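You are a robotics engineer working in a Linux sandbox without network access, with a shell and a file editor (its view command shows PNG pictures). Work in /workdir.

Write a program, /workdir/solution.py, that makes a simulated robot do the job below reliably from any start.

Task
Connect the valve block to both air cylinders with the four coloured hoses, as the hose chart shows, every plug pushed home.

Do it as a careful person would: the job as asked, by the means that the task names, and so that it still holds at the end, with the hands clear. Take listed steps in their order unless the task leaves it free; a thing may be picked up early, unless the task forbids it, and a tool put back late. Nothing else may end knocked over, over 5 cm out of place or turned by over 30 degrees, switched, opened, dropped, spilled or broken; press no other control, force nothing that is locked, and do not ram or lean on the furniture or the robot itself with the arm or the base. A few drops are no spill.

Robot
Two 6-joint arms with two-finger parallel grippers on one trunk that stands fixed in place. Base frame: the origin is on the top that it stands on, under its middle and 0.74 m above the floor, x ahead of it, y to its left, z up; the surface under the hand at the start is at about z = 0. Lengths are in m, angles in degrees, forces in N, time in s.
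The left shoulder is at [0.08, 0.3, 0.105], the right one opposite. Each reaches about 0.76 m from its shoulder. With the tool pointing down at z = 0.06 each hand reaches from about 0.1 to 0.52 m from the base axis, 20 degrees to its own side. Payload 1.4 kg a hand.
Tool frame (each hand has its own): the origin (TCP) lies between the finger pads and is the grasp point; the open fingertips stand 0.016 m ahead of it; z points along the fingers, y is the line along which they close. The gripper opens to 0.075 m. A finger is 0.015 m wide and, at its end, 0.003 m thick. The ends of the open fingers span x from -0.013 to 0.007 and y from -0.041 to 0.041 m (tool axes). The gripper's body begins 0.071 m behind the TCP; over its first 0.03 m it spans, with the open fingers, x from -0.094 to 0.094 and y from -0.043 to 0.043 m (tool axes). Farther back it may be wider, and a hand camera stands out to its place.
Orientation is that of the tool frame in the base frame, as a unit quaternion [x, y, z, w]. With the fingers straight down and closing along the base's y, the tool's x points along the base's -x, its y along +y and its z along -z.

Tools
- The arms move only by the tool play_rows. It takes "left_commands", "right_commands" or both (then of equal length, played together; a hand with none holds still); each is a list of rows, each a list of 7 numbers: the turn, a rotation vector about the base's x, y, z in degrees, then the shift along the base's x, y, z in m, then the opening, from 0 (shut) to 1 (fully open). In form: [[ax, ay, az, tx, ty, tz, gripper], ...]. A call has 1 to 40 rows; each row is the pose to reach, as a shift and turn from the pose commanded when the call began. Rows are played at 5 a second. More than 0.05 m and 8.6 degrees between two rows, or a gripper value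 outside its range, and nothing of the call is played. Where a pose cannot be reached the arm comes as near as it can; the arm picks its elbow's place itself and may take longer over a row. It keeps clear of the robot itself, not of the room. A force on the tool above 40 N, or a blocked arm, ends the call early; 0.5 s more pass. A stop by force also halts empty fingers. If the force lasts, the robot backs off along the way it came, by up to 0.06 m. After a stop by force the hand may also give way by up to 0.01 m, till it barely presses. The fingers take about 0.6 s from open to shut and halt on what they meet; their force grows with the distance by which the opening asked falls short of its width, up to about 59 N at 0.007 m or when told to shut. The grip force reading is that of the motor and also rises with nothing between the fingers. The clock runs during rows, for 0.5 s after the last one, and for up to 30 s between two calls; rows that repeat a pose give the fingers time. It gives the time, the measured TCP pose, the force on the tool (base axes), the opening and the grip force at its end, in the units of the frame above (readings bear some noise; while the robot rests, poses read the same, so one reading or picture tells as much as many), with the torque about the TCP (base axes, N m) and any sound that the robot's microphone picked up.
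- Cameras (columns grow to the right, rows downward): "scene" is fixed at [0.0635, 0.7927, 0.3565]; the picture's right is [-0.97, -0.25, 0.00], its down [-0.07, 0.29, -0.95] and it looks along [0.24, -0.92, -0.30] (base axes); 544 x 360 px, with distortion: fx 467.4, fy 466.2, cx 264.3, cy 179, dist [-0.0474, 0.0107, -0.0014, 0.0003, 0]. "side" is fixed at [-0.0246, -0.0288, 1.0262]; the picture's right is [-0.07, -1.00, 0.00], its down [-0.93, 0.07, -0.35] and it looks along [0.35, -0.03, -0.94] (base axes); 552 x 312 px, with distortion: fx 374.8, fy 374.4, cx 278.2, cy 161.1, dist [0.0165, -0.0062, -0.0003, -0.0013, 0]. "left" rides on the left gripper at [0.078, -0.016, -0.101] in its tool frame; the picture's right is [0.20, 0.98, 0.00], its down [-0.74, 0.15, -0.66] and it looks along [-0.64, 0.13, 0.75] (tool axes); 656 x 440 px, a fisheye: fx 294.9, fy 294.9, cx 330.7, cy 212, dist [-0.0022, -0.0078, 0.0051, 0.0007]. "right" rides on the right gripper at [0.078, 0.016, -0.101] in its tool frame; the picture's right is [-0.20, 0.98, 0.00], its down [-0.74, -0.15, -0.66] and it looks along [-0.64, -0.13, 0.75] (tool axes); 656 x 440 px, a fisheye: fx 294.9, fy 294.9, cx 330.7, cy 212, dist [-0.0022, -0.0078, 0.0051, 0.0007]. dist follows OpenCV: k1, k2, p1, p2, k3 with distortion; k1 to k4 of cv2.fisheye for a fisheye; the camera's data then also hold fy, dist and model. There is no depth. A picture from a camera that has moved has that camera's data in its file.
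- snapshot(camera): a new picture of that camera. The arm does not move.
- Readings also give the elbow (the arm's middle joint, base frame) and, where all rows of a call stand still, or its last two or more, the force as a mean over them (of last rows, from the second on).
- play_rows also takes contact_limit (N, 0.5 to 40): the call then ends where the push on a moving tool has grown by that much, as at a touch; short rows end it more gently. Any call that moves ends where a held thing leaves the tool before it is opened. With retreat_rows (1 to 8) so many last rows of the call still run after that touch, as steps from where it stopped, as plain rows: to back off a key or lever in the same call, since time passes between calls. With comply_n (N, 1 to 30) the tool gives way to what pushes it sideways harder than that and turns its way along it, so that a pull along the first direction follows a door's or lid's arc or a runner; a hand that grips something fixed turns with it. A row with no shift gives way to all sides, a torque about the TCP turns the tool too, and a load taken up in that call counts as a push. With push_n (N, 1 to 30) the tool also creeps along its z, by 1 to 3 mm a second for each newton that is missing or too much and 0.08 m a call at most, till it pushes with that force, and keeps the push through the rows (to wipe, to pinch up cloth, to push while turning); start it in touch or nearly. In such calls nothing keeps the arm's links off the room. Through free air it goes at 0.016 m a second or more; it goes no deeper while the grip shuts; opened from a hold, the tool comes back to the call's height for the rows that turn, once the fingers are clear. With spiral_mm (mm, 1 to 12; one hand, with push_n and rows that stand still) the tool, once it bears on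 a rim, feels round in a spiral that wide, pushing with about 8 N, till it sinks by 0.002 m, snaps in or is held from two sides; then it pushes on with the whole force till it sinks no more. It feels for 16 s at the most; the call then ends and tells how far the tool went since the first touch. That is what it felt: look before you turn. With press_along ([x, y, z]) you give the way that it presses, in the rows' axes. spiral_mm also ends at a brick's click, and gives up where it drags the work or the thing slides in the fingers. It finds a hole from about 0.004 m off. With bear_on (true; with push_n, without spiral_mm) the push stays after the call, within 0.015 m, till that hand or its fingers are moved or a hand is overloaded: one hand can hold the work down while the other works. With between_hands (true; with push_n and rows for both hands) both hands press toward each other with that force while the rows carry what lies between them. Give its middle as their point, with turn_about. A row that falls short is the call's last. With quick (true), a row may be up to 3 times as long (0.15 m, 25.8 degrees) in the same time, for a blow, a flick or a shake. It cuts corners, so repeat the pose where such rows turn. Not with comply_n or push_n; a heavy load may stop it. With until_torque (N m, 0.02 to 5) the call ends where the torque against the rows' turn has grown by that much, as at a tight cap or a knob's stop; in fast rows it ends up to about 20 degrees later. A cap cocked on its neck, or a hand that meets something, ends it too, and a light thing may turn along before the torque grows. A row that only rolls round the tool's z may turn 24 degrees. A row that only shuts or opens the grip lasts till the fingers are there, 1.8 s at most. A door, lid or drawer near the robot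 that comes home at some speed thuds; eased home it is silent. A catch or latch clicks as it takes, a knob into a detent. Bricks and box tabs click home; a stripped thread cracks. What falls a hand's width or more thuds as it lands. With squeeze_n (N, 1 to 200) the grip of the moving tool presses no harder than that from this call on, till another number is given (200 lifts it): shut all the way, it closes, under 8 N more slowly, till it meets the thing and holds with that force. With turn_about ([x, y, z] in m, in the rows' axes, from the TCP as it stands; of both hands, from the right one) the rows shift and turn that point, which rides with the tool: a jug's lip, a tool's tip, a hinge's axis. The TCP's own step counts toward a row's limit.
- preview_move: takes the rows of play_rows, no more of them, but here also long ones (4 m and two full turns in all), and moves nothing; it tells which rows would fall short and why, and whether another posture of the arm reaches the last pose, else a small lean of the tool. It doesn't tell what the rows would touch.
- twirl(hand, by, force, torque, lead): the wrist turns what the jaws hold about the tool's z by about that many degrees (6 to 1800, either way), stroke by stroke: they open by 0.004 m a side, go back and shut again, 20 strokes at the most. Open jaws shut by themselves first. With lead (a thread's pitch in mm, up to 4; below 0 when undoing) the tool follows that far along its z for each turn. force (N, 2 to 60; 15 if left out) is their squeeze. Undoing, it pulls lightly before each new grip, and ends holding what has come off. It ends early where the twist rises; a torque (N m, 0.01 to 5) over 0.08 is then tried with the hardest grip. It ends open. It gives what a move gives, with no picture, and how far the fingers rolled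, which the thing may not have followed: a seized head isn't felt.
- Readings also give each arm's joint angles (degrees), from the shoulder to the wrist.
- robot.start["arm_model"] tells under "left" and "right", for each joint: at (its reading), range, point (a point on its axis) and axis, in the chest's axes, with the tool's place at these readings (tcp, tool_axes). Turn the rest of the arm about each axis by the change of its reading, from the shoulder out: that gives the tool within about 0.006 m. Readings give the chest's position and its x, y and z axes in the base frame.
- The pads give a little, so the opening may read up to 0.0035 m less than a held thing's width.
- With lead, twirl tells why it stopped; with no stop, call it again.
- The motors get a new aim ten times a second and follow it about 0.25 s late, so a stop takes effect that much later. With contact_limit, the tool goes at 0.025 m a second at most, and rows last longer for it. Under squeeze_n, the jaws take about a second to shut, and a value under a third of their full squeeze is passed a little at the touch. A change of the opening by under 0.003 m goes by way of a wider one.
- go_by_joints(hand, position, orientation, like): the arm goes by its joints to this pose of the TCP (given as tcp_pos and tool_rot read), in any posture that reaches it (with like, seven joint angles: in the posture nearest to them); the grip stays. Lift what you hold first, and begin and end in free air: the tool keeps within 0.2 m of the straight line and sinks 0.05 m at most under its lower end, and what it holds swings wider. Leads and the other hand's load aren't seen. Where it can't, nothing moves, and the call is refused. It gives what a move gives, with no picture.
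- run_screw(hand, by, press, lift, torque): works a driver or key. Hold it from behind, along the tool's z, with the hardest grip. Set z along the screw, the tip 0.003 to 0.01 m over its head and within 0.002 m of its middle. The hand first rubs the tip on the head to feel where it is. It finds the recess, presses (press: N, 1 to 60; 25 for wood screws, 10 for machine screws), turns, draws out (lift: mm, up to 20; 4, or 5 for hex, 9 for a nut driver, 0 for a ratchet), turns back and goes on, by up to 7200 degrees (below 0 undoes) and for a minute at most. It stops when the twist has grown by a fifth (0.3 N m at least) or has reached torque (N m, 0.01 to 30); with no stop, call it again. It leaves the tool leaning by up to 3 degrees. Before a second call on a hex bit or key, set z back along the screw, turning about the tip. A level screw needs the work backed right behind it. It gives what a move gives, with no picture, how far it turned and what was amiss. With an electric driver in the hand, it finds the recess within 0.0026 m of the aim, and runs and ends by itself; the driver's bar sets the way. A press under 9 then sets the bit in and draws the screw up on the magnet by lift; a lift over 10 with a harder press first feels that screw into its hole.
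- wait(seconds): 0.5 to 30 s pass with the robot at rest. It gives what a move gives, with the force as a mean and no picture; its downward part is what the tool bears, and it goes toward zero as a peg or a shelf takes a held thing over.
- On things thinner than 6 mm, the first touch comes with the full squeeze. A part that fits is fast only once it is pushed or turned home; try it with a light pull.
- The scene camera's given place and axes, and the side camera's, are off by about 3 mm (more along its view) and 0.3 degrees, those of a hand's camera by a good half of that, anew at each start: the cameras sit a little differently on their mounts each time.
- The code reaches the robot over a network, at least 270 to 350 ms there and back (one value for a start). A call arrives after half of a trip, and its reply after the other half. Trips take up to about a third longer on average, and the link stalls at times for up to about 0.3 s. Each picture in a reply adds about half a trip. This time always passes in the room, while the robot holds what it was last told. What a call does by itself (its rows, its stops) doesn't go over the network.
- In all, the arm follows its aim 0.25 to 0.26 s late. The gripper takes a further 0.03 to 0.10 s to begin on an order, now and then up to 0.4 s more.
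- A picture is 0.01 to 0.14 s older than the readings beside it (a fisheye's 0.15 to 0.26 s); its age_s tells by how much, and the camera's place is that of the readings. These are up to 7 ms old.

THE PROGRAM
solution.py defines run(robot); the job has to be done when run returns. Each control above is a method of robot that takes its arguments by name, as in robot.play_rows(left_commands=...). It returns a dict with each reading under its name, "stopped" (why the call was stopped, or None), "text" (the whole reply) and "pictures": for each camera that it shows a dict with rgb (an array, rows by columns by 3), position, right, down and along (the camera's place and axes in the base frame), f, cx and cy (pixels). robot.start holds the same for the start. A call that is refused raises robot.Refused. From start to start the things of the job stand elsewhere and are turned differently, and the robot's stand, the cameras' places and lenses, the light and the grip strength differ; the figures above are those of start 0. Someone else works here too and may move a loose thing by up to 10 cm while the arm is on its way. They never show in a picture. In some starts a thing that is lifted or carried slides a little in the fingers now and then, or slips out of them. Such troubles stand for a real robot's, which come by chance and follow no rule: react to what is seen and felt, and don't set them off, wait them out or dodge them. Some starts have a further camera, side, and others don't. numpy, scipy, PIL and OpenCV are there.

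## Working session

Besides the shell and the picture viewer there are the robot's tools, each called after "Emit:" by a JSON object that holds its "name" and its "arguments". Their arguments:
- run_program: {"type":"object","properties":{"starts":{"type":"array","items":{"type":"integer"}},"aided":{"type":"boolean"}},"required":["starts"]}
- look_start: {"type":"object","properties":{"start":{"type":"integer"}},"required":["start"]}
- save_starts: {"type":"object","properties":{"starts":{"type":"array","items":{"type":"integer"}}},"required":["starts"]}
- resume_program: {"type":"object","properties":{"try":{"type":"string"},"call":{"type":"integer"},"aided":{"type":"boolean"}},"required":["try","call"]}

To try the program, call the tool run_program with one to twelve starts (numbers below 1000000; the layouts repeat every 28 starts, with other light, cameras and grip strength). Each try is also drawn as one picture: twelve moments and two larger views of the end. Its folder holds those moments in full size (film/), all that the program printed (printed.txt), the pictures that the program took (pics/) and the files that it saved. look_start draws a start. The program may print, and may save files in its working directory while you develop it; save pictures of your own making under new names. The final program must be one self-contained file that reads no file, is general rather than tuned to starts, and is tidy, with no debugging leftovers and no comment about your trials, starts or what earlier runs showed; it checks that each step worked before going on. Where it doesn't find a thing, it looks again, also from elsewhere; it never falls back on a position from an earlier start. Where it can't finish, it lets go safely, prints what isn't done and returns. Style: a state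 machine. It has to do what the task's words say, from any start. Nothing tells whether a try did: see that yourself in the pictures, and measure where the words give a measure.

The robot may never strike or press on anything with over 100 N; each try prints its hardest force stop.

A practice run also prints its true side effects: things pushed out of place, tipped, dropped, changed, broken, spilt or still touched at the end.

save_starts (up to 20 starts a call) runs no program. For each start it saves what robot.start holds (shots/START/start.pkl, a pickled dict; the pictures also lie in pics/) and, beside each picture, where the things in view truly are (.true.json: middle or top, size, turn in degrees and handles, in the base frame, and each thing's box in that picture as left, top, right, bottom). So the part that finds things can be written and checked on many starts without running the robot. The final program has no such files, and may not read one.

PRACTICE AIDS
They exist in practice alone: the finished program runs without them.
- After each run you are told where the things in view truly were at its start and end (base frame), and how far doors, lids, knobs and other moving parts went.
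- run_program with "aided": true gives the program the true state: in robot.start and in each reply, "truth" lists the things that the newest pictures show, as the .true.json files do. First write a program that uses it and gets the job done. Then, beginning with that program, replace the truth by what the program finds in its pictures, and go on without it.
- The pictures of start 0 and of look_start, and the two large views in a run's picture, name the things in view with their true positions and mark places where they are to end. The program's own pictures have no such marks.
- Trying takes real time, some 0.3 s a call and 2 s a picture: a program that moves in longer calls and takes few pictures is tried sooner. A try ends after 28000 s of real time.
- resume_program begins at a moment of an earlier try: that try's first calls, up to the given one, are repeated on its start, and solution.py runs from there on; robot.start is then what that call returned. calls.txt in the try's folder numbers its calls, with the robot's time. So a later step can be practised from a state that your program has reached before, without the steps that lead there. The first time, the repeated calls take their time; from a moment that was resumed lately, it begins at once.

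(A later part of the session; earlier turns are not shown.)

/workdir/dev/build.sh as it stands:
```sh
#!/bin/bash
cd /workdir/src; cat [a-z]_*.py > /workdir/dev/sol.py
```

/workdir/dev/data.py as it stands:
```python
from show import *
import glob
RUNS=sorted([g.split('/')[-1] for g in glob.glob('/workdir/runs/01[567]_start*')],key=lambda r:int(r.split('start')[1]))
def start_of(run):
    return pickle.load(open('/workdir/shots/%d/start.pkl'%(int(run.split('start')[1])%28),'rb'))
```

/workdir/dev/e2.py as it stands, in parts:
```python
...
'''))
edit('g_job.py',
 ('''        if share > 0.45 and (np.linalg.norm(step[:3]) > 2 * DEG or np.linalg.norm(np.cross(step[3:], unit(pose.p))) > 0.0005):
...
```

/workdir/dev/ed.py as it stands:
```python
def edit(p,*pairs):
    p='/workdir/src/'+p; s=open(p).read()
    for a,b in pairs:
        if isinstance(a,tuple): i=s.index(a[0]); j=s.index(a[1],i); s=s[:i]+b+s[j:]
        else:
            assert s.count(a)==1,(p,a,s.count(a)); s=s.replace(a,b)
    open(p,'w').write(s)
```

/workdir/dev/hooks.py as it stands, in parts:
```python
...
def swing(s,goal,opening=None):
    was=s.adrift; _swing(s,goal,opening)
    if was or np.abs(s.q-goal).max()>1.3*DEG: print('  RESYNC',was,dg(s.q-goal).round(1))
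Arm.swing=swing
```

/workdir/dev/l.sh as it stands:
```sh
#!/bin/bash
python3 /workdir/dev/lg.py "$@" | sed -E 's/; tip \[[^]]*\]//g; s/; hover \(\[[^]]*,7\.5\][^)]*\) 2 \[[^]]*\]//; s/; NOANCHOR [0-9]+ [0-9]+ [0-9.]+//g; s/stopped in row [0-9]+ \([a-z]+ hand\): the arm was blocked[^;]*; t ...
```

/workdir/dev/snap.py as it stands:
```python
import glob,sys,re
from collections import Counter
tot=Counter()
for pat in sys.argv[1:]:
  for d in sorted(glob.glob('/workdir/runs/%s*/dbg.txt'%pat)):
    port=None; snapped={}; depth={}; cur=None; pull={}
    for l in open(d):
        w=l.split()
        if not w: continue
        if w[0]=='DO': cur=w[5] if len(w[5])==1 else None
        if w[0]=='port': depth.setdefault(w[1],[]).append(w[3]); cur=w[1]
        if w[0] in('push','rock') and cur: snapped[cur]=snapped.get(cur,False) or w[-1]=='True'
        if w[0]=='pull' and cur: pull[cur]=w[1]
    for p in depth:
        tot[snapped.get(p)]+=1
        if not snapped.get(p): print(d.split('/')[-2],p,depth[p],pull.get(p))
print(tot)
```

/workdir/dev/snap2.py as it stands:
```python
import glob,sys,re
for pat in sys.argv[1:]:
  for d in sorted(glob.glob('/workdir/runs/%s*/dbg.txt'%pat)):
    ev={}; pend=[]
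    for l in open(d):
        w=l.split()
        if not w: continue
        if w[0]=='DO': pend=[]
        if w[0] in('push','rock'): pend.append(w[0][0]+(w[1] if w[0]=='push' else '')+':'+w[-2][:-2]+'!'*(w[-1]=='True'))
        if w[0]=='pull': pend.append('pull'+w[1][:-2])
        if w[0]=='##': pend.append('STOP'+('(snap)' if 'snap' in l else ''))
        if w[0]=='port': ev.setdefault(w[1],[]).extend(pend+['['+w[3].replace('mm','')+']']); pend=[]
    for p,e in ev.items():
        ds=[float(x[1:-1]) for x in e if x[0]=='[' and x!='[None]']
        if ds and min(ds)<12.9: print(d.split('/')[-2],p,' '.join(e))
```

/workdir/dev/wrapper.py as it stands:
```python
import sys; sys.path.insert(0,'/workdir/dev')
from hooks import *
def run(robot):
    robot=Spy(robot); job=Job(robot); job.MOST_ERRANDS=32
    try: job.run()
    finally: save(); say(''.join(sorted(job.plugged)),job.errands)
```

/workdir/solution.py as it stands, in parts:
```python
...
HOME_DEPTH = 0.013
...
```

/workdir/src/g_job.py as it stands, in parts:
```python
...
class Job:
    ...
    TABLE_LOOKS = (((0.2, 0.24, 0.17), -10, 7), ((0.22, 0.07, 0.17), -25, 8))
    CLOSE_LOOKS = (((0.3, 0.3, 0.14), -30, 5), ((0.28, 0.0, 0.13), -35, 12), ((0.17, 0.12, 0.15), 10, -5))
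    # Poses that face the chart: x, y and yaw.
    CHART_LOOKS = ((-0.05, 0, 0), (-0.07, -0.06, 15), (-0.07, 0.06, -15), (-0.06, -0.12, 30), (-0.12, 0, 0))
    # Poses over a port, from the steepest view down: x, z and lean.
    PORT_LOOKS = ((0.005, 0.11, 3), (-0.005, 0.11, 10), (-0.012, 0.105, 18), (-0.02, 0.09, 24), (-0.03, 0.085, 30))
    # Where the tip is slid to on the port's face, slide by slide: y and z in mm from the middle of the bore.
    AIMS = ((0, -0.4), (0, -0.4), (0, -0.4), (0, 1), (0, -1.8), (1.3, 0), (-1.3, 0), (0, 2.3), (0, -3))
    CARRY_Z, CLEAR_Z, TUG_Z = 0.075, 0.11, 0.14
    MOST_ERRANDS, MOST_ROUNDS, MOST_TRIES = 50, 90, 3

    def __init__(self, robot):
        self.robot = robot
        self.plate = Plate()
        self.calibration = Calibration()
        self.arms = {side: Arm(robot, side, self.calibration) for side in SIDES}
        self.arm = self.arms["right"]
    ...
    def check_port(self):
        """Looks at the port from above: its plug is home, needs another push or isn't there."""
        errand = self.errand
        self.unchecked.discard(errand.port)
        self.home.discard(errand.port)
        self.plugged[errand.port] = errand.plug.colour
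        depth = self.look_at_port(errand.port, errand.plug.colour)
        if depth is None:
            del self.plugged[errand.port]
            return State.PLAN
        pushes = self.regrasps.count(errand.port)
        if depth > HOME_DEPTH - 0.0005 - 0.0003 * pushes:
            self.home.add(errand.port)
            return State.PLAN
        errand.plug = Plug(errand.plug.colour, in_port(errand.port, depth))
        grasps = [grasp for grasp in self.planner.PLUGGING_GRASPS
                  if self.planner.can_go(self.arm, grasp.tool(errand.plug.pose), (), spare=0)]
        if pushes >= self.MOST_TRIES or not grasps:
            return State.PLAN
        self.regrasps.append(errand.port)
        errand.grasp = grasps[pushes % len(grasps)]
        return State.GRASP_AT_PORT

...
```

View /workdir/dev/z.png

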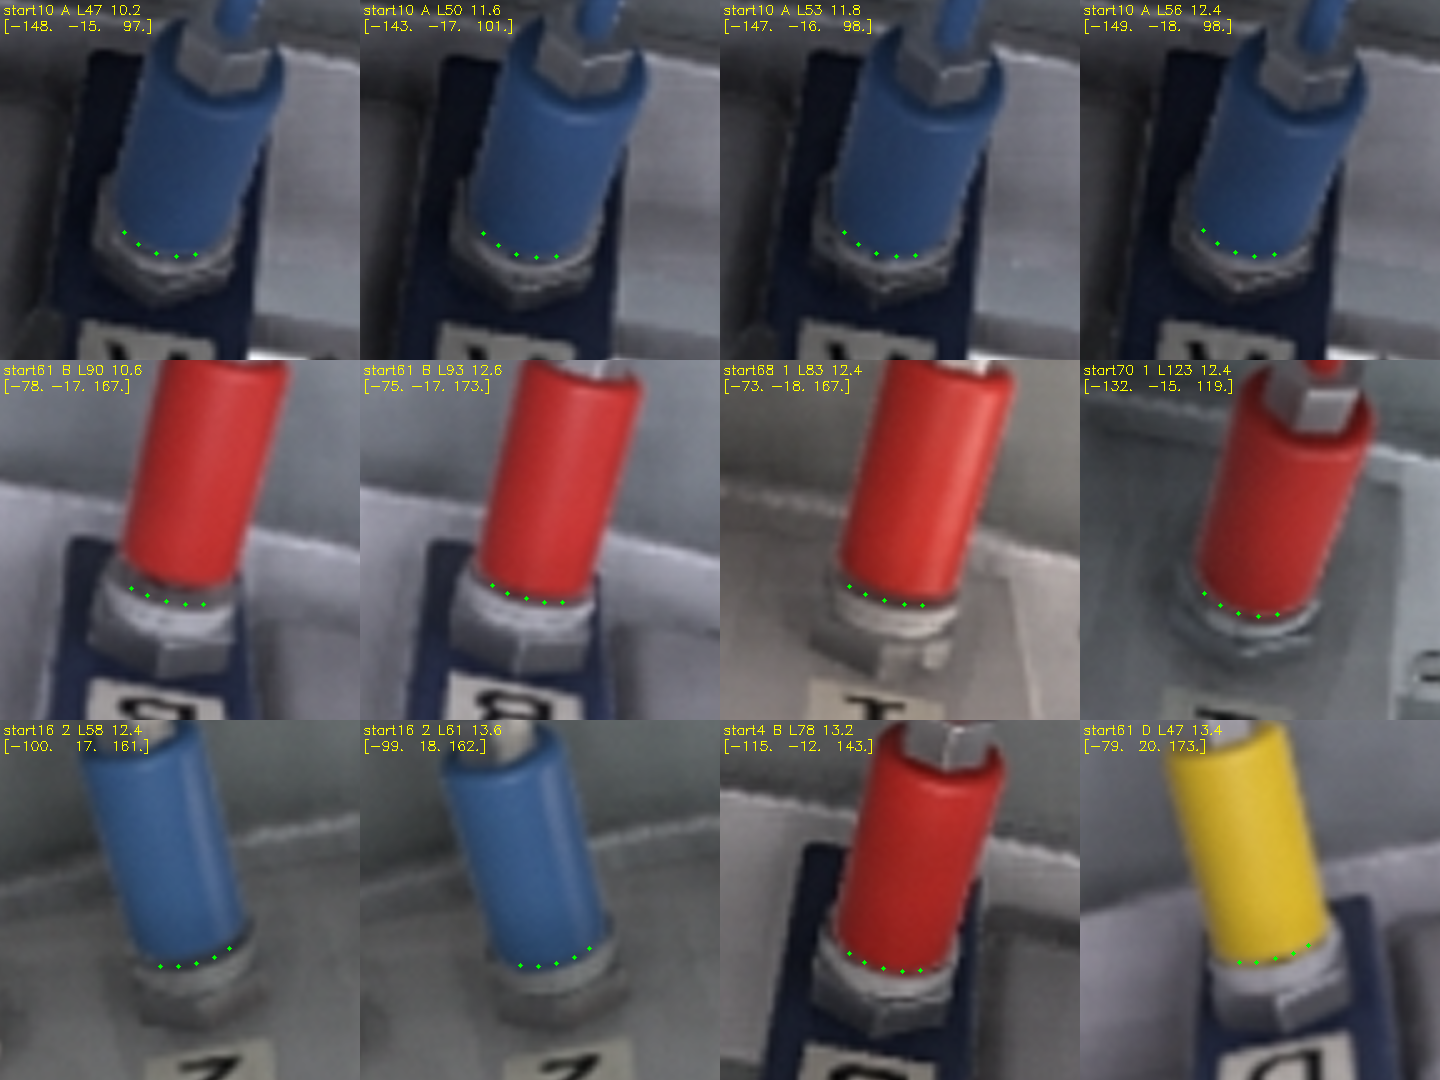

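```bash
cd /workdir/dev; cat > e3.py <<'EOF'
from ed import edit
edit('g_job.py',
 ('''    CARRY_Z, CLEAR_Z, TUG_Z''','''    # By how much a plug may look short of home, after each further push that it has had.
    SHORTFALLS = (0.0003, 0.0003, 0.0007, 0.0012)
    CARRY_Z, CLEAR_Z, TUG_Z'''),
 ('''        if depth > HOME_DEPTH - 0.0005 - 0.0003 * pushes:
''','''        if depth > HOME_DEPTH - self.SHORTFALLS[pushes]:
'''),
 ('''        if pushes >= self.MOST_TRIES or not grasps:
''','''        if pushes + 1 == len(self.SHORTFALLS) or not grasps:
'''),
)
EOF
python3 e3.py; bash build.sh; python3 final.py; sed -i 's/; job.MOST_ERRANDS=32//' wrapper.py; sed -i "s/say(''.join(sorted(job.plugged)),job.errands)/say(''.join(sorted(job.home)),job.errands)/" wrapper.py; sed -i 's/if was or np.abs(s.q-goal).max()>1.3\*DEG: print/miss=s.read_tool.step_from(s.chain.forward(goal)[0])\n    if was or np.linalg.norm(miss[:3])>2*DEG or np.linalg.norm(miss[3:])>0.012: print/' hooks.py; tail -6 hooks.py; cp wrapper.py ../solution.py
```

```text
unused ['_', '__init__', '__matmul__', 'align', 'back_out', 'check_port', 'find_plate', 'grasp_at_port', 'hover', 'inspect', 'lay_down', 'let_go', 'lift', 'plan', 'push_home', 'read_chart']
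1853 lines; long: []
_swing=Arm.swing
def swing(s,goal,opening=None):
    was=s.adrift; _swing(s,goal,opening)
    miss=s.read_tool.step_from(s.chain.forward(goal)[0])
    if was or np.linalg.norm(miss[:3])>2*DEG or np.linalg.norm(miss[3:])>0.012: print('  RESYNC',was,dg(s.q-goal).round(1))
Arm.swing=swing
```

Emit:
{"name": "run_program", "arguments": {"starts": [120,121,122,123,125,128,130,131,132,134,136,137], "aided": true}}

```text
start 120: the program ran to its end; ended at 1119 s after 495 calls; force stops 0; side effects: none; picture: runs/032_start120/film.png
truly, at the start (base frame, m): yellow air hose middle [0.137, 0.09, 0.003]; yellow hose plug middle [0.229, 0.156, 0.008], turned -76.0 degrees; yellow hose plug middle [0.249, 0.079, 0.008], turned -75.0 degrees; blue air hose middle [0.226, 0.098, 0.003]; blue hose plug middle [0.338, 0.101, 0.008], turned -109.0 degrees; blue hose plug middle [0.312, 0.025, 0.008], turned -109.0 degrees; black air hose middle [0.171, -0.031, 0.003]; black hose plug middle [0.282, -0.016, 0.008], turned -104.0 degrees; black hose plug middle [0.266, -0.094, 0.008], turned -100.0 degrees; red air hose middle [0.1, -0.095, 0.005]; red hose plug middle [0.215, -0.054, 0.007], turned -88.0 degrees; red hose plug middle [0.193, -0.153, 0.007], turned -95.0 degrees; small yellow cylinder middle [0.31, 0.385, 0.035], turned -83.0 degrees; small yellow cylinder middle [0.385, 0.475, 0.035], turned -88.0 degrees; small yellow cylinder middle [0.215, 0.385, 0.035], turned -96.0 degrees; small yellow cylinder middle [0.29, 0.475, 0.035], turned -93.0 degrees
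truly, at the end (base frame, m): yellow air hose middle [0.305, -0.11, 0.023]; yellow hose plug middle [0.398, -0.008, 0.036], turned -90.0 degrees; yellow hose plug middle [0.398, -0.215, 0.036], turned -90.0 degrees; blue air hose middle [0.306, 0.131, 0.018]; blue hose plug middle [0.397, 0.235, 0.036], turned -89.0 degrees; blue hose plug middle [0.398, 0.028, 0.036], turned -90.0 degrees; black air hose middle [0.295, -0.092, 0.02]; black hose plug middle [0.398, -0.044, 0.036], turned -90.0 degrees; black hose plug middle [0.397, -0.135, 0.036], turned -90.0 degrees; red air hose middle [0.296, 0.096, 0.019]; red hose plug middle [0.397, 0.155, 0.036], turned -90.0 degrees; red hose plug middle [0.397, 0.064, 0.036], turned -90.0 degrees; small yellow cylinder middle [0.215, 0.385, 0.035], turned -96.0 degrees; small yellow cylinder middle [0.31, 0.385, 0.035], turned -83.0 degrees; small yellow cylinder middle [0.195, 0.475, 0.035], turned -86.0 degrees; small yellow cylinder middle [0.29, 0.475, 0.035], turned -93.0 degrees
1234ABCD 16

start 121: the program ran to its end; ended at 870 s after 393 calls; force stops 0; side effects: none; picture: runs/032_start121/film.png
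truly, at the start (base frame, m): yellow air hose middle [0.212, 0.24, 0.003]; yellow hose plug middle [0.315, 0.284, 0.008], turned -88.0 degrees; yellow hose plug middle [0.318, 0.204, 0.008], turned -88.0 degrees; blue air hose middle [0.186, 0.072, 0.003]; blue hose plug middle [0.274, 0.142, 0.008], turned -72.0 degrees; blue hose plug middle [0.299, 0.066, 0.008], turned -72.0 degrees; black air hose middle [0.218, -0.03, 0.003]; black hose plug middle [0.32, 0.018, 0.008], turned -86.0 degrees; black hose plug middle [0.326, -0.062, 0.008], turned -86.0 degrees; red air hose middle [0.252, -0.172, 0.003]; red hose plug middle [0.361, -0.198, 0.008], turned -124.0 degrees; red hose plug middle [0.316, -0.264, 0.008], turned -124.0 degrees; small yellow cylinder middle [0.31, 0.385, 0.035], turned -83.0 degrees; small yellow cylinder middle [0.385, 0.475, 0.035], turned -88.0 degrees; small yellow cylinder middle [0.215, 0.385, 0.035], turned -96.0 degrees; small yellow cylinder middle [0.29, 0.475, 0.035], turned -93.0 degrees
truly, at the end (base frame, m): yellow air hose middle [0.305, -0.112, 0.023]; yellow hose plug middle [0.398, -0.008, 0.036], turned -90.0 degrees; yellow hose plug middle [0.398, -0.215, 0.036], turned -90.0 degrees; blue air hose middle [0.307, 0.131, 0.018]; blue hose plug middle [0.398, 0.235, 0.036], turned -90.0 degrees; blue hose plug middle [0.398, 0.028, 0.036], turned -90.0 degrees; black air hose middle [0.295, -0.091, 0.017]; black hose plug middle [0.398, -0.044, 0.036], turned -90.0 degrees; black hose plug middle [0.398, -0.135, 0.036], turned -90.0 degrees; red air hose middle [0.295, 0.111, 0.018]; red hose plug middle [0.398, 0.155, 0.036], turned -90.0 degrees; red hose plug middle [0.398, 0.064, 0.036], turned -90.0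 degrees; small yellow cylinder middle [0.215, 0.385, 0.035], turned -96.0 degrees; small yellow cylinder middle [0.31, 0.385, 0.035], turned -83.0 degrees; small yellow cylinder middle [0.195, 0.475, 0.035], turned -86.0 degrees; small yellow cylinder middle [0.29, 0.475, 0.035], turned -93.0 degrees
1234ABCD 12

start 122: the program ran to its end; ended at 1051 s after 479 calls; force stops 0; side effects: none; picture: runs/032_start122/film.png
truly, at the start (base frame, m): yellow air hose middle [0.349, 0.287, 0.004]; yellow hose plug middle [0.462, 0.283, 0.008], turned -113.0 degrees; yellow hose plug middle [0.431, 0.209, 0.008], turned -112.0 degrees; blue air hose middle [0.432, 0.21, 0.003]; blue hose plug middle [0.534, 0.163, 0.008], turned -136.0 degrees; blue hose plug middle [0.477, 0.107, 0.008], turned -136.0 degrees; black air hose middle [0.299, 0.19, 0.003]; black hose plug middle [0.389, 0.122, 0.008], turned -148.0 degrees; black hose plug middle [0.321, 0.08, 0.008], turned -148.0 degrees; red air hose middle [0.091, -0.105, 0.003]; red hose plug middle [0.201, -0.082, 0.008], turned -99.0 degrees; red hose plug middle [0.188, -0.161, 0.008], turned -99.0 degrees; small yellow cylinder middle [0.566, 0.403, 0.035], turned -141.0 degrees; small yellow cylinder middle [0.633, 0.336, 0.035], turned -128.0 degrees; hose chart middle [0.548, -0.116, 0.133], turned -135.0 degrees; small yellow cylinder middle [0.615, 0.481, 0.035], turned -131.0 degrees
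truly, at the end (base frame, m): yellow air hose middle [0.279, -0.011, 0.024]; yellow hose plug middle [0.417, -0.004, 0.036], turned -135.0 degrees; yellow hose plug middle [0.271, -0.151, 0.036], turned -135.0 degrees; blue air hose middle [0.451, 0.159, 0.018]; blue hose plug middle [0.589, 0.168, 0.036], turned -135.0 degrees; blue hose plug middle [0.443, 0.021, 0.036], turned -135.0 degrees; black air hose middle [0.287, 0.012, 0.018]; black hose plug middle [0.392, -0.03, 0.036], turned -135.0 degrees; black hose plug middle [0.327, -0.094, 0.036], turned -135.0 degrees; red air hose middle [0.428, 0.153, 0.019]; red hose plug middle [0.532, 0.111, 0.036], turned -135.0 degrees; red hose plug middle [0.468, 0.047, 0.036], turned -135.0 degrees; small yellow cylinder middle [0.566, 0.403, 0.035], turned -141.0 degrees; hose chart middle [0.548, -0.116, 0.133], turned -135.0 degrees; small yellow cylinder middle [0.633, 0.336, 0.035], turned -128.0 degrees; small yellow cylinder middle [0.615, 0.481, 0.035], turned -131.0 degrees
1234ABCD 15

start 123: the program ran to its end; ended at 1089 s after 487 calls; force stops 0; side effects: none; picture: runs/032_start123/film.png
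truly, at the start (base frame, m): yellow air hose middle [0.245, 0.266, 0.003]; yellow hose plug middle [0.357, 0.279, 0.008], turned -104.0 degrees; yellow hose plug middle [0.337, 0.202, 0.008], turned -104.0 degrees; blue air hose middle [0.187, 0.062, 0.005]; blue hose plug middle [0.293, 0.102, 0.007], turned -90.0 degrees; blue hose plug middle [0.293, 0.022, 0.007], turned -91.0 degrees; black air hose middle [0.262, 0.018, 0.003]; black hose plug middle [0.368, 0.056, 0.008], turned -91.0 degrees; black hose plug middle [0.367, -0.024, 0.008], turned -91.0 degrees; red air hose middle [0.244, -0.116, 0.003]; red hose plug middle [0.347, -0.069, 0.008], turned -87.0 degrees; red hose plug middle [0.352, -0.149, 0.008], turned -87.0 degrees; small yellow cylinder middle [0.31, 0.385, 0.035], turned -83.0 degrees; small yellow cylinder middle [0.385, 0.475, 0.035], turned -88.0 degrees; small yellow cylinder middle [0.215, 0.385, 0.035], turned -96.0 degrees; small yellow cylinder middle [0.29, 0.475, 0.035], turned -93.0 degrees
truly, at the end (base frame, m): yellow air hose middle [0.305, -0.111, 0.023]; yellow hose plug middle [0.398, -0.008, 0.036], turned -90.0 degrees; yellow hose plug middle [0.397, -0.215, 0.036], turned -90.0 degrees; blue air hose middle [0.307, 0.133, 0.018]; blue hose plug middle [0.398, 0.235, 0.036], turned -90.0 degrees; blue hose plug middle [0.398, 0.028, 0.036], turned -90.0 degrees; black air hose middle [0.295, -0.091, 0.017]; black hose plug middle [0.398, -0.044, 0.036], turned -90.0 degrees; black hose plug middle [0.398, -0.135, 0.036], turned -90.0 degrees; red air hose middle [0.295, 0.109, 0.019]; red hose plug middle [0.398, 0.155, 0.036], turned -90.0 degrees; red hose plug middle [0.398, 0.064, 0.036], turned -90.0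 degrees; small yellow cylinder middle [0.215, 0.385, 0.035], turned -96.0 degrees; small yellow cylinder middle [0.31, 0.385, 0.035], turned -83.0 degrees; small yellow cylinder middle [0.195, 0.475, 0.035], turned -86.0 degrees; small yellow cylinder middle [0.29, 0.475, 0.035], turned -93.0 degrees
1234ABCD 15

start 125: the program ran to its end; ended at 824 s after 377 calls; force stops 0; side effects: none; picture: runs/032_start125/film.png
truly, at the start (base frame, m): yellow air hose middle [0.248, 0.23, 0.003]; yellow hose plug middle [0.321, 0.316, 0.008], turned -61.0 degrees; yellow hose plug middle [0.36, 0.246, 0.008], turned -61.0 degrees; blue air hose middle [0.235, 0.074, 0.003]; blue hose plug middle [0.319, 0.15, 0.008], turned -69.0 degrees; blue hose plug middle [0.348, 0.075, 0.008], turned -69.0 degrees; black air hose middle [0.245, -0.106, 0.003]; black hose plug middle [0.333, -0.035, 0.008], turned -72.0 degrees; black hose plug middle [0.358, -0.11, 0.008], turned -71.0 degrees; red air hose middle [0.228, -0.201, 0.003]; red hose plug middle [0.337, -0.172, 0.008], turned -96.0 degrees; red hose plug middle [0.329, -0.251, 0.008], turned -96.0 degrees; small yellow cylinder middle [0.31, 0.385, 0.035], turned -83.0 degrees; small yellow cylinder middle [0.385, 0.475, 0.035], turned -88.0 degrees; small yellow cylinder middle [0.215, 0.385, 0.035], turned -96.0 degrees; small yellow cylinder middle [0.29, 0.475, 0.035], turned -93.0 degrees
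truly, at the end (base frame, m): yellow air hose middle [0.305, -0.112, 0.023]; yellow hose plug middle [0.398, -0.008, 0.036], turned -90.0 degrees; yellow hose plug middle [0.398, -0.215, 0.036], turned -90.0 degrees; blue air hose middle [0.307, 0.132, 0.018]; blue hose plug middle [0.398, 0.235, 0.036], turned -90.0 degrees; blue hose plug middle [0.398, 0.028, 0.036], turned -90.0 degrees; black air hose middle [0.295, -0.089, 0.017]; black hose plug middle [0.398, -0.044, 0.036], turned -90.0 degrees; black hose plug middle [0.398, -0.135, 0.036], turned -90.0 degrees; red air hose middle [0.295, 0.111, 0.018]; red hose plug middle [0.398, 0.155, 0.036], turned -90.0 degrees; red hose plug middle [0.398, 0.064, 0.036], turned -90.0 degrees; small yellow cylinder middle [0.215, 0.385, 0.035], turned -96.0 degrees; small yellow cylinder middle [0.31, 0.385, 0.035], turned -83.0 degrees; small yellow cylinder middle [0.195, 0.475, 0.035], turned -86.0 degrees; small yellow cylinder middle [0.29, 0.475, 0.035], turned -93.0 degrees
1234ABCD 12

start 128: the program ran to its end; ended at 920 s after 416 calls; force stops 0; side effects: none; picture: runs/032_start128/film.png
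truly, at the start (base frame, m): yellow air hose middle [0.245, 0.204, 0.003]; yellow hose plug middle [0.336, 0.27, 0.008], turned -75.0 degrees; yellow hose plug middle [0.357, 0.192, 0.008], turned -75.0 degrees; blue air hose middle [0.23, -0.063, 0.003]; blue hose plug middle [0.34, -0.037, 0.008], turned -97.0 degrees; blue hose plug middle [0.33, -0.116, 0.008], turned -97.0 degrees; black air hose middle [0.19, -0.107, 0.004]; black hose plug middle [0.299, -0.079, 0.007], turned -97.0 degrees; black hose plug middle [0.291, -0.159, 0.007], turned -96.0 degrees; red air hose middle [0.249, -0.246, 0.003]; red hose plug middle [0.354, -0.205, 0.008], turned -90.0 degrees; red hose plug middle [0.355, -0.285, 0.008], turned -90.0 degrees; small yellow cylinder middle [0.31, 0.335, 0.035], turned -83.0 degrees; small yellow cylinder middle [0.385, 0.425, 0.035], turned -88.0 degrees; small yellow cylinder middle [0.29, 0.425, 0.035], turned -93.0 degrees; small yellow cylinder middle [0.215, 0.335, 0.035], turned -96.0 degrees
truly, at the end (base frame, m): yellow air hose middle [0.305, -0.162, 0.023]; yellow hose plug middle [0.398, -0.058, 0.036], turned -90.0 degrees; yellow hose plug middle [0.398, -0.265, 0.036], turned -90.0 degrees; blue air hose middle [0.307, 0.082, 0.018]; blue hose plug middle [0.398, 0.185, 0.036], turned -90.0 degrees; blue hose plug middle [0.398, -0.022, 0.036], turned -90.0 degrees; black air hose middle [0.295, -0.14, 0.018]; black hose plug middle [0.398, -0.094, 0.036], turned -90.0 degrees; black hose plug middle [0.398, -0.185, 0.036], turned -90.0 degrees; red air hose middle [0.295, 0.061, 0.018]; red hose plug middle [0.398, 0.105, 0.036], turned -90.0 degrees; red hose plug middle [0.398, 0.014, 0.036], turned -90.0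 degrees; small yellow cylinder middle [0.215, 0.335, 0.035], turned -96.0 degrees; small yellow cylinder middle [0.195, 0.425, 0.035], turned -86.0 degrees; small yellow cylinder middle [0.31, 0.335, 0.035], turned -83.0 degrees; small yellow cylinder middle [0.29, 0.425, 0.035], turned -93.0 degrees
1234ABCD 13

start 130: the program ran to its end; ended at 871 s after 403 calls; force stops 0; side effects: none; picture: runs/032_start130/film.png
truly, at the start (base frame, m): yellow air hose middle [0.238, 0.254, 0.003]; yellow hose plug middle [0.351, 0.262, 0.008], turned -107.0 degrees; yellow hose plug middle [0.327, 0.186, 0.008], turned -107.0 degrees; blue air hose middle [0.24, 0.093, 0.003]; blue hose plug middle [0.348, 0.127, 0.008], turned -93.0 degrees; blue hose plug middle [0.343, 0.047, 0.008], turned -93.0 degrees; black air hose middle [0.232, -0.115, 0.003]; black hose plug middle [0.328, -0.056, 0.008], turned -79.0 degrees; black hose plug middle [0.343, -0.135, 0.008], turned -79.0 degrees; red air hose middle [0.193, -0.245, 0.003]; red hose plug middle [0.305, -0.233, 0.008], turned -105.0 degrees; red hose plug middle [0.284, -0.311, 0.008], turned -105.0 degrees; small yellow cylinder middle [0.31, 0.335, 0.035], turned -83.0 degrees; small yellow cylinder middle [0.385, 0.425, 0.035], turned -88.0 degrees; small yellow cylinder middle [0.29, 0.425, 0.035], turned -93.0 degrees; small yellow cylinder middle [0.215, 0.335, 0.035], turned -96.0 degrees
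truly, at the end (base frame, m): yellow air hose middle [0.305, -0.161, 0.023]; yellow hose plug middle [0.398, -0.058, 0.036], turned -90.0 degrees; yellow hose plug middle [0.398, -0.265, 0.036], turned -90.0 degrees; blue air hose middle [0.306, 0.081, 0.018]; blue hose plug middle [0.398, 0.185, 0.036], turned -90.0 degrees; blue hose plug middle [0.398, -0.022, 0.036], turned -90.0 degrees; black air hose middle [0.295, -0.14, 0.017]; black hose plug middle [0.398, -0.094, 0.036], turned -90.0 degrees; black hose plug middle [0.398, -0.185, 0.036], turned -90.0 degrees; red air hose middle [0.295, 0.06, 0.018]; red hose plug middle [0.398, 0.105, 0.036], turned -90.0 degrees; red hose plug middle [0.398, 0.014, 0.036], turned -90.0 degrees; small yellow cylinder middle [0.215, 0.335, 0.035], turned -96.0 degrees; small yellow cylinder middle [0.195, 0.425, 0.035], turned -86.0 degrees; small yellow cylinder middle [0.31, 0.335, 0.035], turned -83.0 degrees; small yellow cylinder middle [0.29, 0.425, 0.035], turned -93.0 degrees
1234ABCD 13

start 131: the program ran to its end; ended at 874 s after 410 calls; force stops 0; side effects: none; picture: runs/032_start131/film.png
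truly, at the start (base frame, m): yellow air hose middle [0.216, 0.302, 0.003]; yellow hose plug middle [0.329, 0.298, 0.008], turned -113.0 degrees; yellow hose plug middle [0.298, 0.224, 0.008], turned -113.0 degrees; blue air hose middle [0.218, 0.071, 0.003]; blue hose plug middle [0.329, 0.094, 0.008], turned -99.0 degrees; blue hose plug middle [0.316, 0.015, 0.008], turned -99.0 degrees; black air hose middle [0.188, -0.123, 0.003]; black hose plug middle [0.27, -0.045, 0.008], turned -67.0 degrees; black hose plug middle [0.301, -0.119, 0.008], turned -67.0 degrees; red air hose middle [0.261, -0.213, 0.003]; red hose plug middle [0.37, -0.185, 0.008], turned -96.0 degrees; red hose plug middle [0.362, -0.264, 0.008], turned -96.0 degrees; small yellow cylinder middle [0.31, 0.385, 0.035], turned -83.0 degrees; small yellow cylinder middle [0.385, 0.475, 0.035], turned -88.0 degrees; small yellow cylinder middle [0.215, 0.385, 0.035], turned -96.0 degrees; small yellow cylinder middle [0.29, 0.475, 0.035], turned -93.0 degrees
truly, at the end (base frame, m): yellow air hose middle [0.305, -0.11, 0.025]; yellow hose plug middle [0.398, -0.008, 0.036], turned -90.0 degrees; yellow hose plug middle [0.398, -0.215, 0.036], turned -90.0 degrees; blue air hose middle [0.307, 0.131, 0.017]; blue hose plug middle [0.398, 0.235, 0.036], turned -90.0 degrees; blue hose plug middle [0.398, 0.028, 0.036], turned -90.0 degrees; black air hose middle [0.295, -0.079, 0.019]; black hose plug middle [0.398, -0.044, 0.036], turned -90.0 degrees; black hose plug middle [0.398, -0.135, 0.036], turned -91.0 degrees; red air hose middle [0.295, 0.11, 0.017]; red hose plug middle [0.398, 0.155, 0.036], turned -90.0 degrees; red hose plug middle [0.398, 0.064, 0.036], turned -90.0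 degrees; small yellow cylinder middle [0.215, 0.385, 0.035], turned -96.0 degrees; small yellow cylinder middle [0.31, 0.385, 0.035], turned -83.0 degrees; small yellow cylinder middle [0.195, 0.475, 0.035], turned -86.0 degrees; small yellow cylinder middle [0.29, 0.475, 0.035], turned -93.0 degrees
1234ABCD 13

start 132: the program ran to its end; ended at 870 s after 381 calls; force stops 0; side effects: none; picture: runs/032_start132/film.png
truly, at the start (base frame, m): yellow air hose middle [0.162, 0.17, 0.003]; yellow hose plug middle [0.245, 0.246, 0.008], turned -69.0 degrees; yellow hose plug middle [0.274, 0.171, 0.008], turned -69.0 degrees; blue air hose middle [0.216, 0.038, 0.003]; blue hose plug middle [0.298, 0.114, 0.008], turned -68.0 degrees; blue hose plug middle [0.329, 0.04, 0.008], turned -68.0 degrees; black air hose middle [0.254, -0.098, 0.003]; black hose plug middle [0.347, -0.035, 0.008], turned -77.0 degrees; black hose plug middle [0.365, -0.113, 0.008], turned -77.0 degrees; red air hose middle [0.253, -0.267, 0.003]; red hose plug middle [0.329, -0.184, 0.008], turned -63.0 degrees; red hose plug middle [0.365, -0.255, 0.008], turned -63.0 degrees; small yellow cylinder middle [0.31, 0.385, 0.035], turned -83.0 degrees; small yellow cylinder middle [0.385, 0.475, 0.035], turned -88.0 degrees; small yellow cylinder middle [0.215, 0.385, 0.035], turned -96.0 degrees; small yellow cylinder middle [0.29, 0.475, 0.035], turned -93.0 degrees
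truly, at the end (base frame, m): yellow air hose middle [0.305, -0.111, 0.023]; yellow hose plug middle [0.398, -0.008, 0.036], turned -90.0 degrees; yellow hose plug middle [0.398, -0.215, 0.036], turned -90.0 degrees; blue air hose middle [0.307, 0.132, 0.018]; blue hose plug middle [0.398, 0.235, 0.036], turned -90.0 degrees; blue hose plug middle [0.398, 0.028, 0.036], turned -90.0 degrees; black air hose middle [0.295, -0.09, 0.017]; black hose plug middle [0.398, -0.044, 0.036], turned -90.0 degrees; black hose plug middle [0.398, -0.135, 0.036], turned -90.0 degrees; red air hose middle [0.295, 0.111, 0.018]; red hose plug middle [0.398, 0.155, 0.036], turned -90.0 degrees; red hose plug middle [0.398, 0.064, 0.036], turned -90.0 degrees; small yellow cylinder middle [0.215, 0.385, 0.035], turned -96.0 degrees; small yellow cylinder middle [0.31, 0.385, 0.035], turned -83.0 degrees; small yellow cylinder middle [0.195, 0.475, 0.035], turned -86.0 degrees; small yellow cylinder middle [0.29, 0.475, 0.035], turned -93.0 degrees
1234ABCD 12

start 134: the program ran to its end; ended at 937 s after 424 calls; force stops 0; side effects: none; picture: runs/032_start134/film.png
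truly, at the start (base frame, m): yellow air hose middle [0.187, 0.197, 0.003]; yellow hose plug middle [0.299, 0.187, 0.008], turned -116.0 degrees; yellow hose plug middle [0.264, 0.115, 0.008], turned -116.0 degrees; blue air hose middle [0.247, -0.083, 0.005]; blue hose plug middle [0.367, -0.083, 0.007], turned -109.0 degrees; blue hose plug middle [0.32, -0.168, 0.007], turned -115.0 degrees; black air hose middle [0.216, -0.164, 0.003]; black hose plug middle [0.32, -0.116, 0.008], turned -88.0 degrees; black hose plug middle [0.323, -0.203, 0.008], turned -89.0 degrees; red air hose middle [0.244, -0.384, 0.003]; red hose plug middle [0.335, -0.317, 0.008], turned -74.0 degrees; red hose plug middle [0.356, -0.394, 0.008], turned -74.0 degrees; small yellow cylinder middle [0.385, 0.375, 0.035], turned -88.0 degrees; small yellow cylinder middle [0.31, 0.285, 0.035], turned -83.0 degrees; small yellow cylinder middle [0.29, 0.375, 0.035], turned -93.0 degrees; small yellow cylinder middle [0.215, 0.285, 0.035], turned -96.0 degrees
truly, at the end (base frame, m): yellow air hose middle [0.305, -0.212, 0.022]; yellow hose plug middle [0.398, -0.108, 0.036], turned -90.0 degrees; yellow hose plug middle [0.398, -0.315, 0.036], turned -90.0 degrees; blue air hose middle [0.307, 0.032, 0.018]; blue hose plug middle [0.398, 0.135, 0.036], turned -90.0 degrees; blue hose plug middle [0.398, -0.072, 0.036], turned -90.0 degrees; black air hose middle [0.295, -0.19, 0.017]; black hose plug middle [0.398, -0.144, 0.036], turned -90.0 degrees; black hose plug middle [0.398, -0.235, 0.036], turned -90.0 degrees; red air hose middle [0.295, 0.011, 0.018]; red hose plug middle [0.398, 0.055, 0.036], turned -91.0 degrees; red hose plug middle [0.398, -0.036, 0.036], turned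 -90.0 degrees; small yellow cylinder middle [0.195, 0.375, 0.035], turned -86.0 degrees; small yellow cylinder middle [0.29, 0.375, 0.035], turned -93.0 degrees; small yellow cylinder middle [0.215, 0.285, 0.035], turned -96.0 degrees; small yellow cylinder middle [0.31, 0.285, 0.035], turned -83.0 degrees
1234ABCD 12

start 136: the program ran to its end; ended at 1019 s after 447 calls; force stops 0; side effects: none; picture: runs/032_start136/film.png
truly, at the start (base frame, m): yellow air hose middle [0.183, 0.246, 0.003]; yellow hose plug middle [0.296, 0.252, 0.008], turned -108.0 degrees; yellow hose plug middle [0.271, 0.176, 0.008], turned -108.0 degrees; blue air hose middle [0.244, -0.01, 0.004]; blue hose plug middle [0.347, 0.013, 0.008], turned -92.0 degrees; blue hose plug middle [0.345, -0.067, 0.008], turned -92.0 degrees; black air hose middle [0.182, 0.051, 0.003]; black hose plug middle [0.286, 0.094, 0.008], turned -88.0 degrees; black hose plug middle [0.289, 0.014, 0.008], turned -89.0 degrees; red air hose middle [0.175, -0.158, 0.003]; red hose plug middle [0.287, -0.168, 0.008], turned -116.0 degrees; red hose plug middle [0.252, -0.24, 0.008], turned -116.0 degrees; small yellow cylinder middle [0.31, 0.385, 0.035], turned -83.0 degrees; small yellow cylinder middle [0.385, 0.475, 0.035], turned -88.0 degrees; small yellow cylinder middle [0.215, 0.385, 0.035], turned -96.0 degrees; small yellow cylinder middle [0.29, 0.475, 0.035], turned -93.0 degrees
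truly, at the end (base frame, m): yellow air hose middle [0.305, -0.109, 0.023]; yellow hose plug middle [0.398, -0.008, 0.036], turned -90.0 degrees; yellow hose plug middle [0.397, -0.215, 0.036], turned -90.0 degrees; blue air hose middle [0.31, 0.138, 0.017]; blue hose plug middle [0.398, 0.235, 0.036], turned -90.0 degrees; blue hose plug middle [0.398, 0.028, 0.036], turned -89.0 degrees; black air hose middle [0.294, -0.091, 0.018]; black hose plug middle [0.397, -0.044, 0.036], turned -90.0 degrees; black hose plug middle [0.398, -0.135, 0.036], turned -90.0 degrees; red air hose middle [0.295, 0.111, 0.018]; red hose plug middle [0.398, 0.155, 0.036], turned -90.0 degrees; red hose plug middle [0.398, 0.064, 0.036], turned -90.0 degrees; small yellow cylinder middle [0.215, 0.385, 0.035], turned -96.0 degrees; small yellow cylinder middle [0.31, 0.385, 0.035], turned -83.0 degrees; small yellow cylinder middle [0.195, 0.475, 0.035], turned -86.0 degrees; small yellow cylinder middle [0.29, 0.475, 0.035], turned -93.0 degrees
1234ABCD 15

start 137: the program ran to its end; ended at 980 s after 432 calls; force stops 0; side effects: none; picture: runs/032_start137/film.png
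truly, at the start (base frame, m): yellow air hose middle [0.169, 0.151, 0.003]; yellow hose plug middle [0.247, 0.233, 0.008], turned -65.0 degrees; yellow hose plug middle [0.281, 0.161, 0.008], turned -65.0 degrees; blue air hose middle [0.155, -0.038, 0.004]; blue hose plug middle [0.253, 0.018, 0.008], turned -81.0 degrees; blue hose plug middle [0.265, -0.061, 0.008], turned -82.0 degrees; black air hose middle [0.25, 0.041, 0.003]; black hose plug middle [0.362, 0.059, 0.008], turned -102.0 degrees; black hose plug middle [0.345, -0.019, 0.008], turned -102.0 degrees; red air hose middle [0.252, -0.053, 0.003]; red hose plug middle [0.364, -0.066, 0.008], turned -117.0 degrees; red hose plug middle [0.327, -0.137, 0.008], turned -117.0 degrees; small yellow cylinder middle [0.31, 0.385, 0.035], turned -83.0 degrees; small yellow cylinder middle [0.385, 0.475, 0.035], turned -88.0 degrees; small yellow cylinder middle [0.215, 0.385, 0.035], turned -96.0 degrees; small yellow cylinder middle [0.29, 0.475, 0.035], turned -93.0 degrees
truly, at the end (base frame, m): yellow air hose middle [0.305, -0.11, 0.023]; yellow hose plug middle [0.397, -0.008, 0.036], turned -90.0 degrees; yellow hose plug middle [0.398, -0.215, 0.036], turned -90.0 degrees; blue air hose middle [0.306, 0.133, 0.018]; blue hose plug middle [0.398, 0.235, 0.036], turned -90.0 degrees; blue hose plug middle [0.398, 0.028, 0.036], turned -90.0 degrees; black air hose middle [0.295, -0.086, 0.018]; black hose plug middle [0.398, -0.044, 0.036], turned -91.0 degrees; black hose plug middle [0.398, -0.135, 0.036], turned -90.0 degrees; red air hose middle [0.295, 0.109, 0.018]; red hose plug middle [0.398, 0.155, 0.036], turned -90.0 degrees; red hose plug middle [0.398, 0.064, 0.036], turned -90.0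 degrees; small yellow cylinder middle [0.215, 0.385, 0.035], turned -96.0 degrees; small yellow cylinder middle [0.31, 0.385, 0.035], turned -83.0 degrees; small yellow cylinder middle [0.195, 0.475, 0.035], turned -86.0 degrees; small yellow cylinder middle [0.29, 0.475, 0.035], turned -93.0 degrees
1234ABCD 12
```

```bash
cd /workdir; for d in runs/032*; do echo "$(basename $d): $(grep -h 'EXC\|RESYNC' $d/dbg.txt | sed -E 's/ +/ /g; s/EXC //; s/ Lost//' | tr '\n' ';')"; done; python3 dev/snap.py 032; python3 dev/snap2.py 032 | cut -c1-200; grep -h "##" runs/032*/dbg.txt | sed -E 's/.*(## [0-9]+ [0-9.]+) //; s/row [0-9]+//; s/\((left|right) hand\)//' | cut -c1-90 | sort | uniq -c
```

```text
032_start120:  lift; push_home; RESYNC True [ 0.3 -0.1 -0.1 -0.7 1.8 0.5]; push_home; RESYNC True [ 0.2 -0.4 -0.2 -1.6 1.2 0.2];
032_start121: 
032_start122:  push_home OutOfReach; push_home; RESYNC True [-0.2 -0. -0.1 -1.2 -1.1 0. ]; push_home; RESYNC True [-0.2 0.2 -0.3 -1.1 -0.6 -0.2]; hover;
032_start123:  push_home; RESYNC True [ 0.1 -0.2 -0.2 -0.9 1.6 -0. ]; push_home; RESYNC True [ 0.3 -0.6 0. -0.8 0.7 0.3]; push_home; RESYNC True [ 0.3 -0.4 0. -1. 2.4 0.2];
032_start125: 
032_start128: 
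032_start130:  push_home; RESYNC True [-0.1 -0.4 -0.2 -1. 0.9 0.5]; RESYNC False [-0.2 1.1 -0. 0.9 0.3 -0. ];
032_start131: 
032_start132: 
032_start134:  push_home; RESYNC True [-0.1 -0.2 -0.8 -0.5 0.6 0.7]; push_home; RESYNC True [ 0.2 0.2 1. -1.5 2.2 0.1]; RESYNC False [-0.4 -1.1 1.5 -2.3 0.5 0.1]; RESYNC False [ 0.2 0.8 0.9 -0.1 0. 0.3];
032_start136:  grasp; push_home; RESYNC True [-0.3 -0.4 -0.3 -1.1 0.7 0.2];
032_start137:  push_home; RESYNC True [-0.1 -0.1 -0.8 -2.6 2.5 0.1];
032_start120 B ['13.0mm'] None
032_start123 D ['13.6mm', '13.6mm'] None
032_start136 D ['13.4mm'] None
Counter({True: 93, False: 3})
032_start120 4 p14:18.0 p18:20.2 p22:20.9 pull10.4 [12.0] p14:16.9! pull8.4 [13.4] [13.6]
032_start120 1 p14:19.9! pull11.5 [12.6] p14:20.8 STOP [13.0] [13.4]
032_start122 A p14:15.8! pull8.1 [11.4] [12.6] p14:16.3 STOP [12.4] [12.6]
032_start122 B p14:18.3! pull11.0 [12.6] p14:16.4 p18:17.7 STOP [13.0] [13.0]
032_start123 B p14:19.5! pull11.4 [12.4] p14:17.7 p18:18.9 STOP [13.6] [13.4]
032_start123 3 p14:18.5 STOP [11.4] p14:19.3! pull9.5 [13.8]
032_start130 2 p14:16.4! pull8.4 [12.8] [13.4]
032_start130 3 p14:19.7 STOP [12.4] p14:18.3! pull9.8 [13.8]
032_start134 2 p14:21.2! pull12.6 [12.8] [13.6]
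032_start134 4 p14:15.2 STOP [11.0] p14:16.7! pull9.4 [13.2] [13.4]
032_start134 B p14:19.2! pull9.5 [12.4] p14:21.8 p18:23.2 STOP [12.8] [13.2]
      5 stopped in  : the arm was blocked (hand on something outside); the commanded pose is now t
      7 stopped in  : the arm was blocked; the commanded pose is now the measured one ['stopped in
```

```bash
cd /workdir/dev; cat offplan.py; ls ../shots | tr '\n' ' '; ls ../shots/0 ../shots/0/pics; cat show.py | head -40
```

```text
# offline: planner on the logged survey views, with a crude model of what errands do
from data import *
import types
S=pickle.load(open('set.pkl','rb'))
def one(k):
    L=[e for e in S if int(e['run'].split('start')[1])%28==k and e['tag'] in('survey','find')]
    if not L: return '%d none'%k
    robot=types.SimpleNamespace(start=start_of(L[0]['run']),n=0); job=Job(robot); job.chart={"red":"1B","blue":"2A","yellow":"3D","black":"4C"}; job.calibration.place_plate(L[-1]['plate'])
    for e in L: job.survey.add(Table(mkview(e),{}))
    out='%d: '%k+' '.join('%s(%d,%d)'%(p.colour[:3],p.place[0]*100,p.place[1]*100) for p in job.loose_plugs())+'\n   '
    t=time.time()
    for n in range(22):
        if len(job.plugged)==8: break
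        e=_choose(job.planner)
        if not e: out+='NONE'; break
        job.arm=e.arm
        c=e.plug.colour; job.survey.plugs.remove(e.plug); job.survey.hoses[c]*=0
        if e.port: job.plugged[e.port]=c; out+='%s%s '%(e.arm.side[0],e.port); goal=port_mouth(e.port)-X*0.02
        else:
            job.planner.used_spots.append((c,e.spot.p)); job.survey.plugs.append(Plug(c,e.spot)); goal=e.spot.p
            out+='%s:%s%s(%d>%d,%d) '%(e.arm.side[0],c[:3],'' if c==job.planner.current else '!',e.plug.place[1]*100,round(e.spot.p[0]*100),round(e.spot.p[1]*100))
        for p in job.loose_plugs(c):
            d=(goal-p.place)*[1,1,0]; n=np.linalg.norm(d)
            if n>0.3: p.pose=p.pose.shifted(d*(1-0.3/n)); p.place=p.pose.p
    return out+'%.0fs'%(time.time()-t)
from hooks import _choose
if __name__=='__main__':
    from multiprocessing import Pool
    with Pool(4) as p:
        for o in p.imap(one,map(int,sys.argv[1:])): say(o)
0 1 10 11 12 13 14 15 16 17 18 19 2 20 21 22 23 24 25 26 27 3 4 5 6 7 8 9 ../shots/0:
pics
start.pkl

../shots/0/pics:
000_left.json
000_left.png
000_left.true.json
000_right.json
000_right.png
000_right.true.json
000_scene.json
000_scene.png
000_scene.true.json
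000_side.json
000_side.png
000_side.true.json
import sys; sys.path.insert(0,'/workdir/dev')
from hooks import *
print=say

def getlog(run): return pickle.load(open(f'/workdir/runs/{run}/log.pkl','rb'))
def mkview(e):
    v=View(e['pic'],e['mount'],e['opening']); v.camera=e['camera']; v.anchored=e['anchored']; return v
def overlay(v,s=2,cam=None,gam=0.7):
    im=(255*(v.rgb/255)**gam).astype(np.uint8); im=cv2.resize(im,None,fx=s,fy=s,interpolation=cv2.INTER_CUBIC)
    i,px,n=Plate().visible(v,cam or v.camera)
    for p in px: cv2.circle(im,tuple(((p+0.5)*s-0.5).round().astype(int)),1,(0,255,0),-1)
    return im
def grid(ims,cols,out):
    h=max(i.shape[0] for i in ims); w=max(i.shape[1] for i in ims); rows=(len(ims)+cols-1)//cols
    G=np.zeros((rows*h,cols*w,3),np.uint8)
    for k,i in enumerate(ims): G[k//cols*h:k//cols*h+i.shape[0],k%cols*w:k%cols*w+i.shape[1]]=i
    cv2.imwrite(out,G[...,::-1])
if __name__=='__main__':
    L=getlog(sys.argv[1]); idx=[int(a) for a in sys.argv[2:]] or range(len(L))
    grid([overlay(mkview(L[i]),1) for i in idx],2 if len(idx)<=4 else 3,'/workdir/dev/z.png')
```

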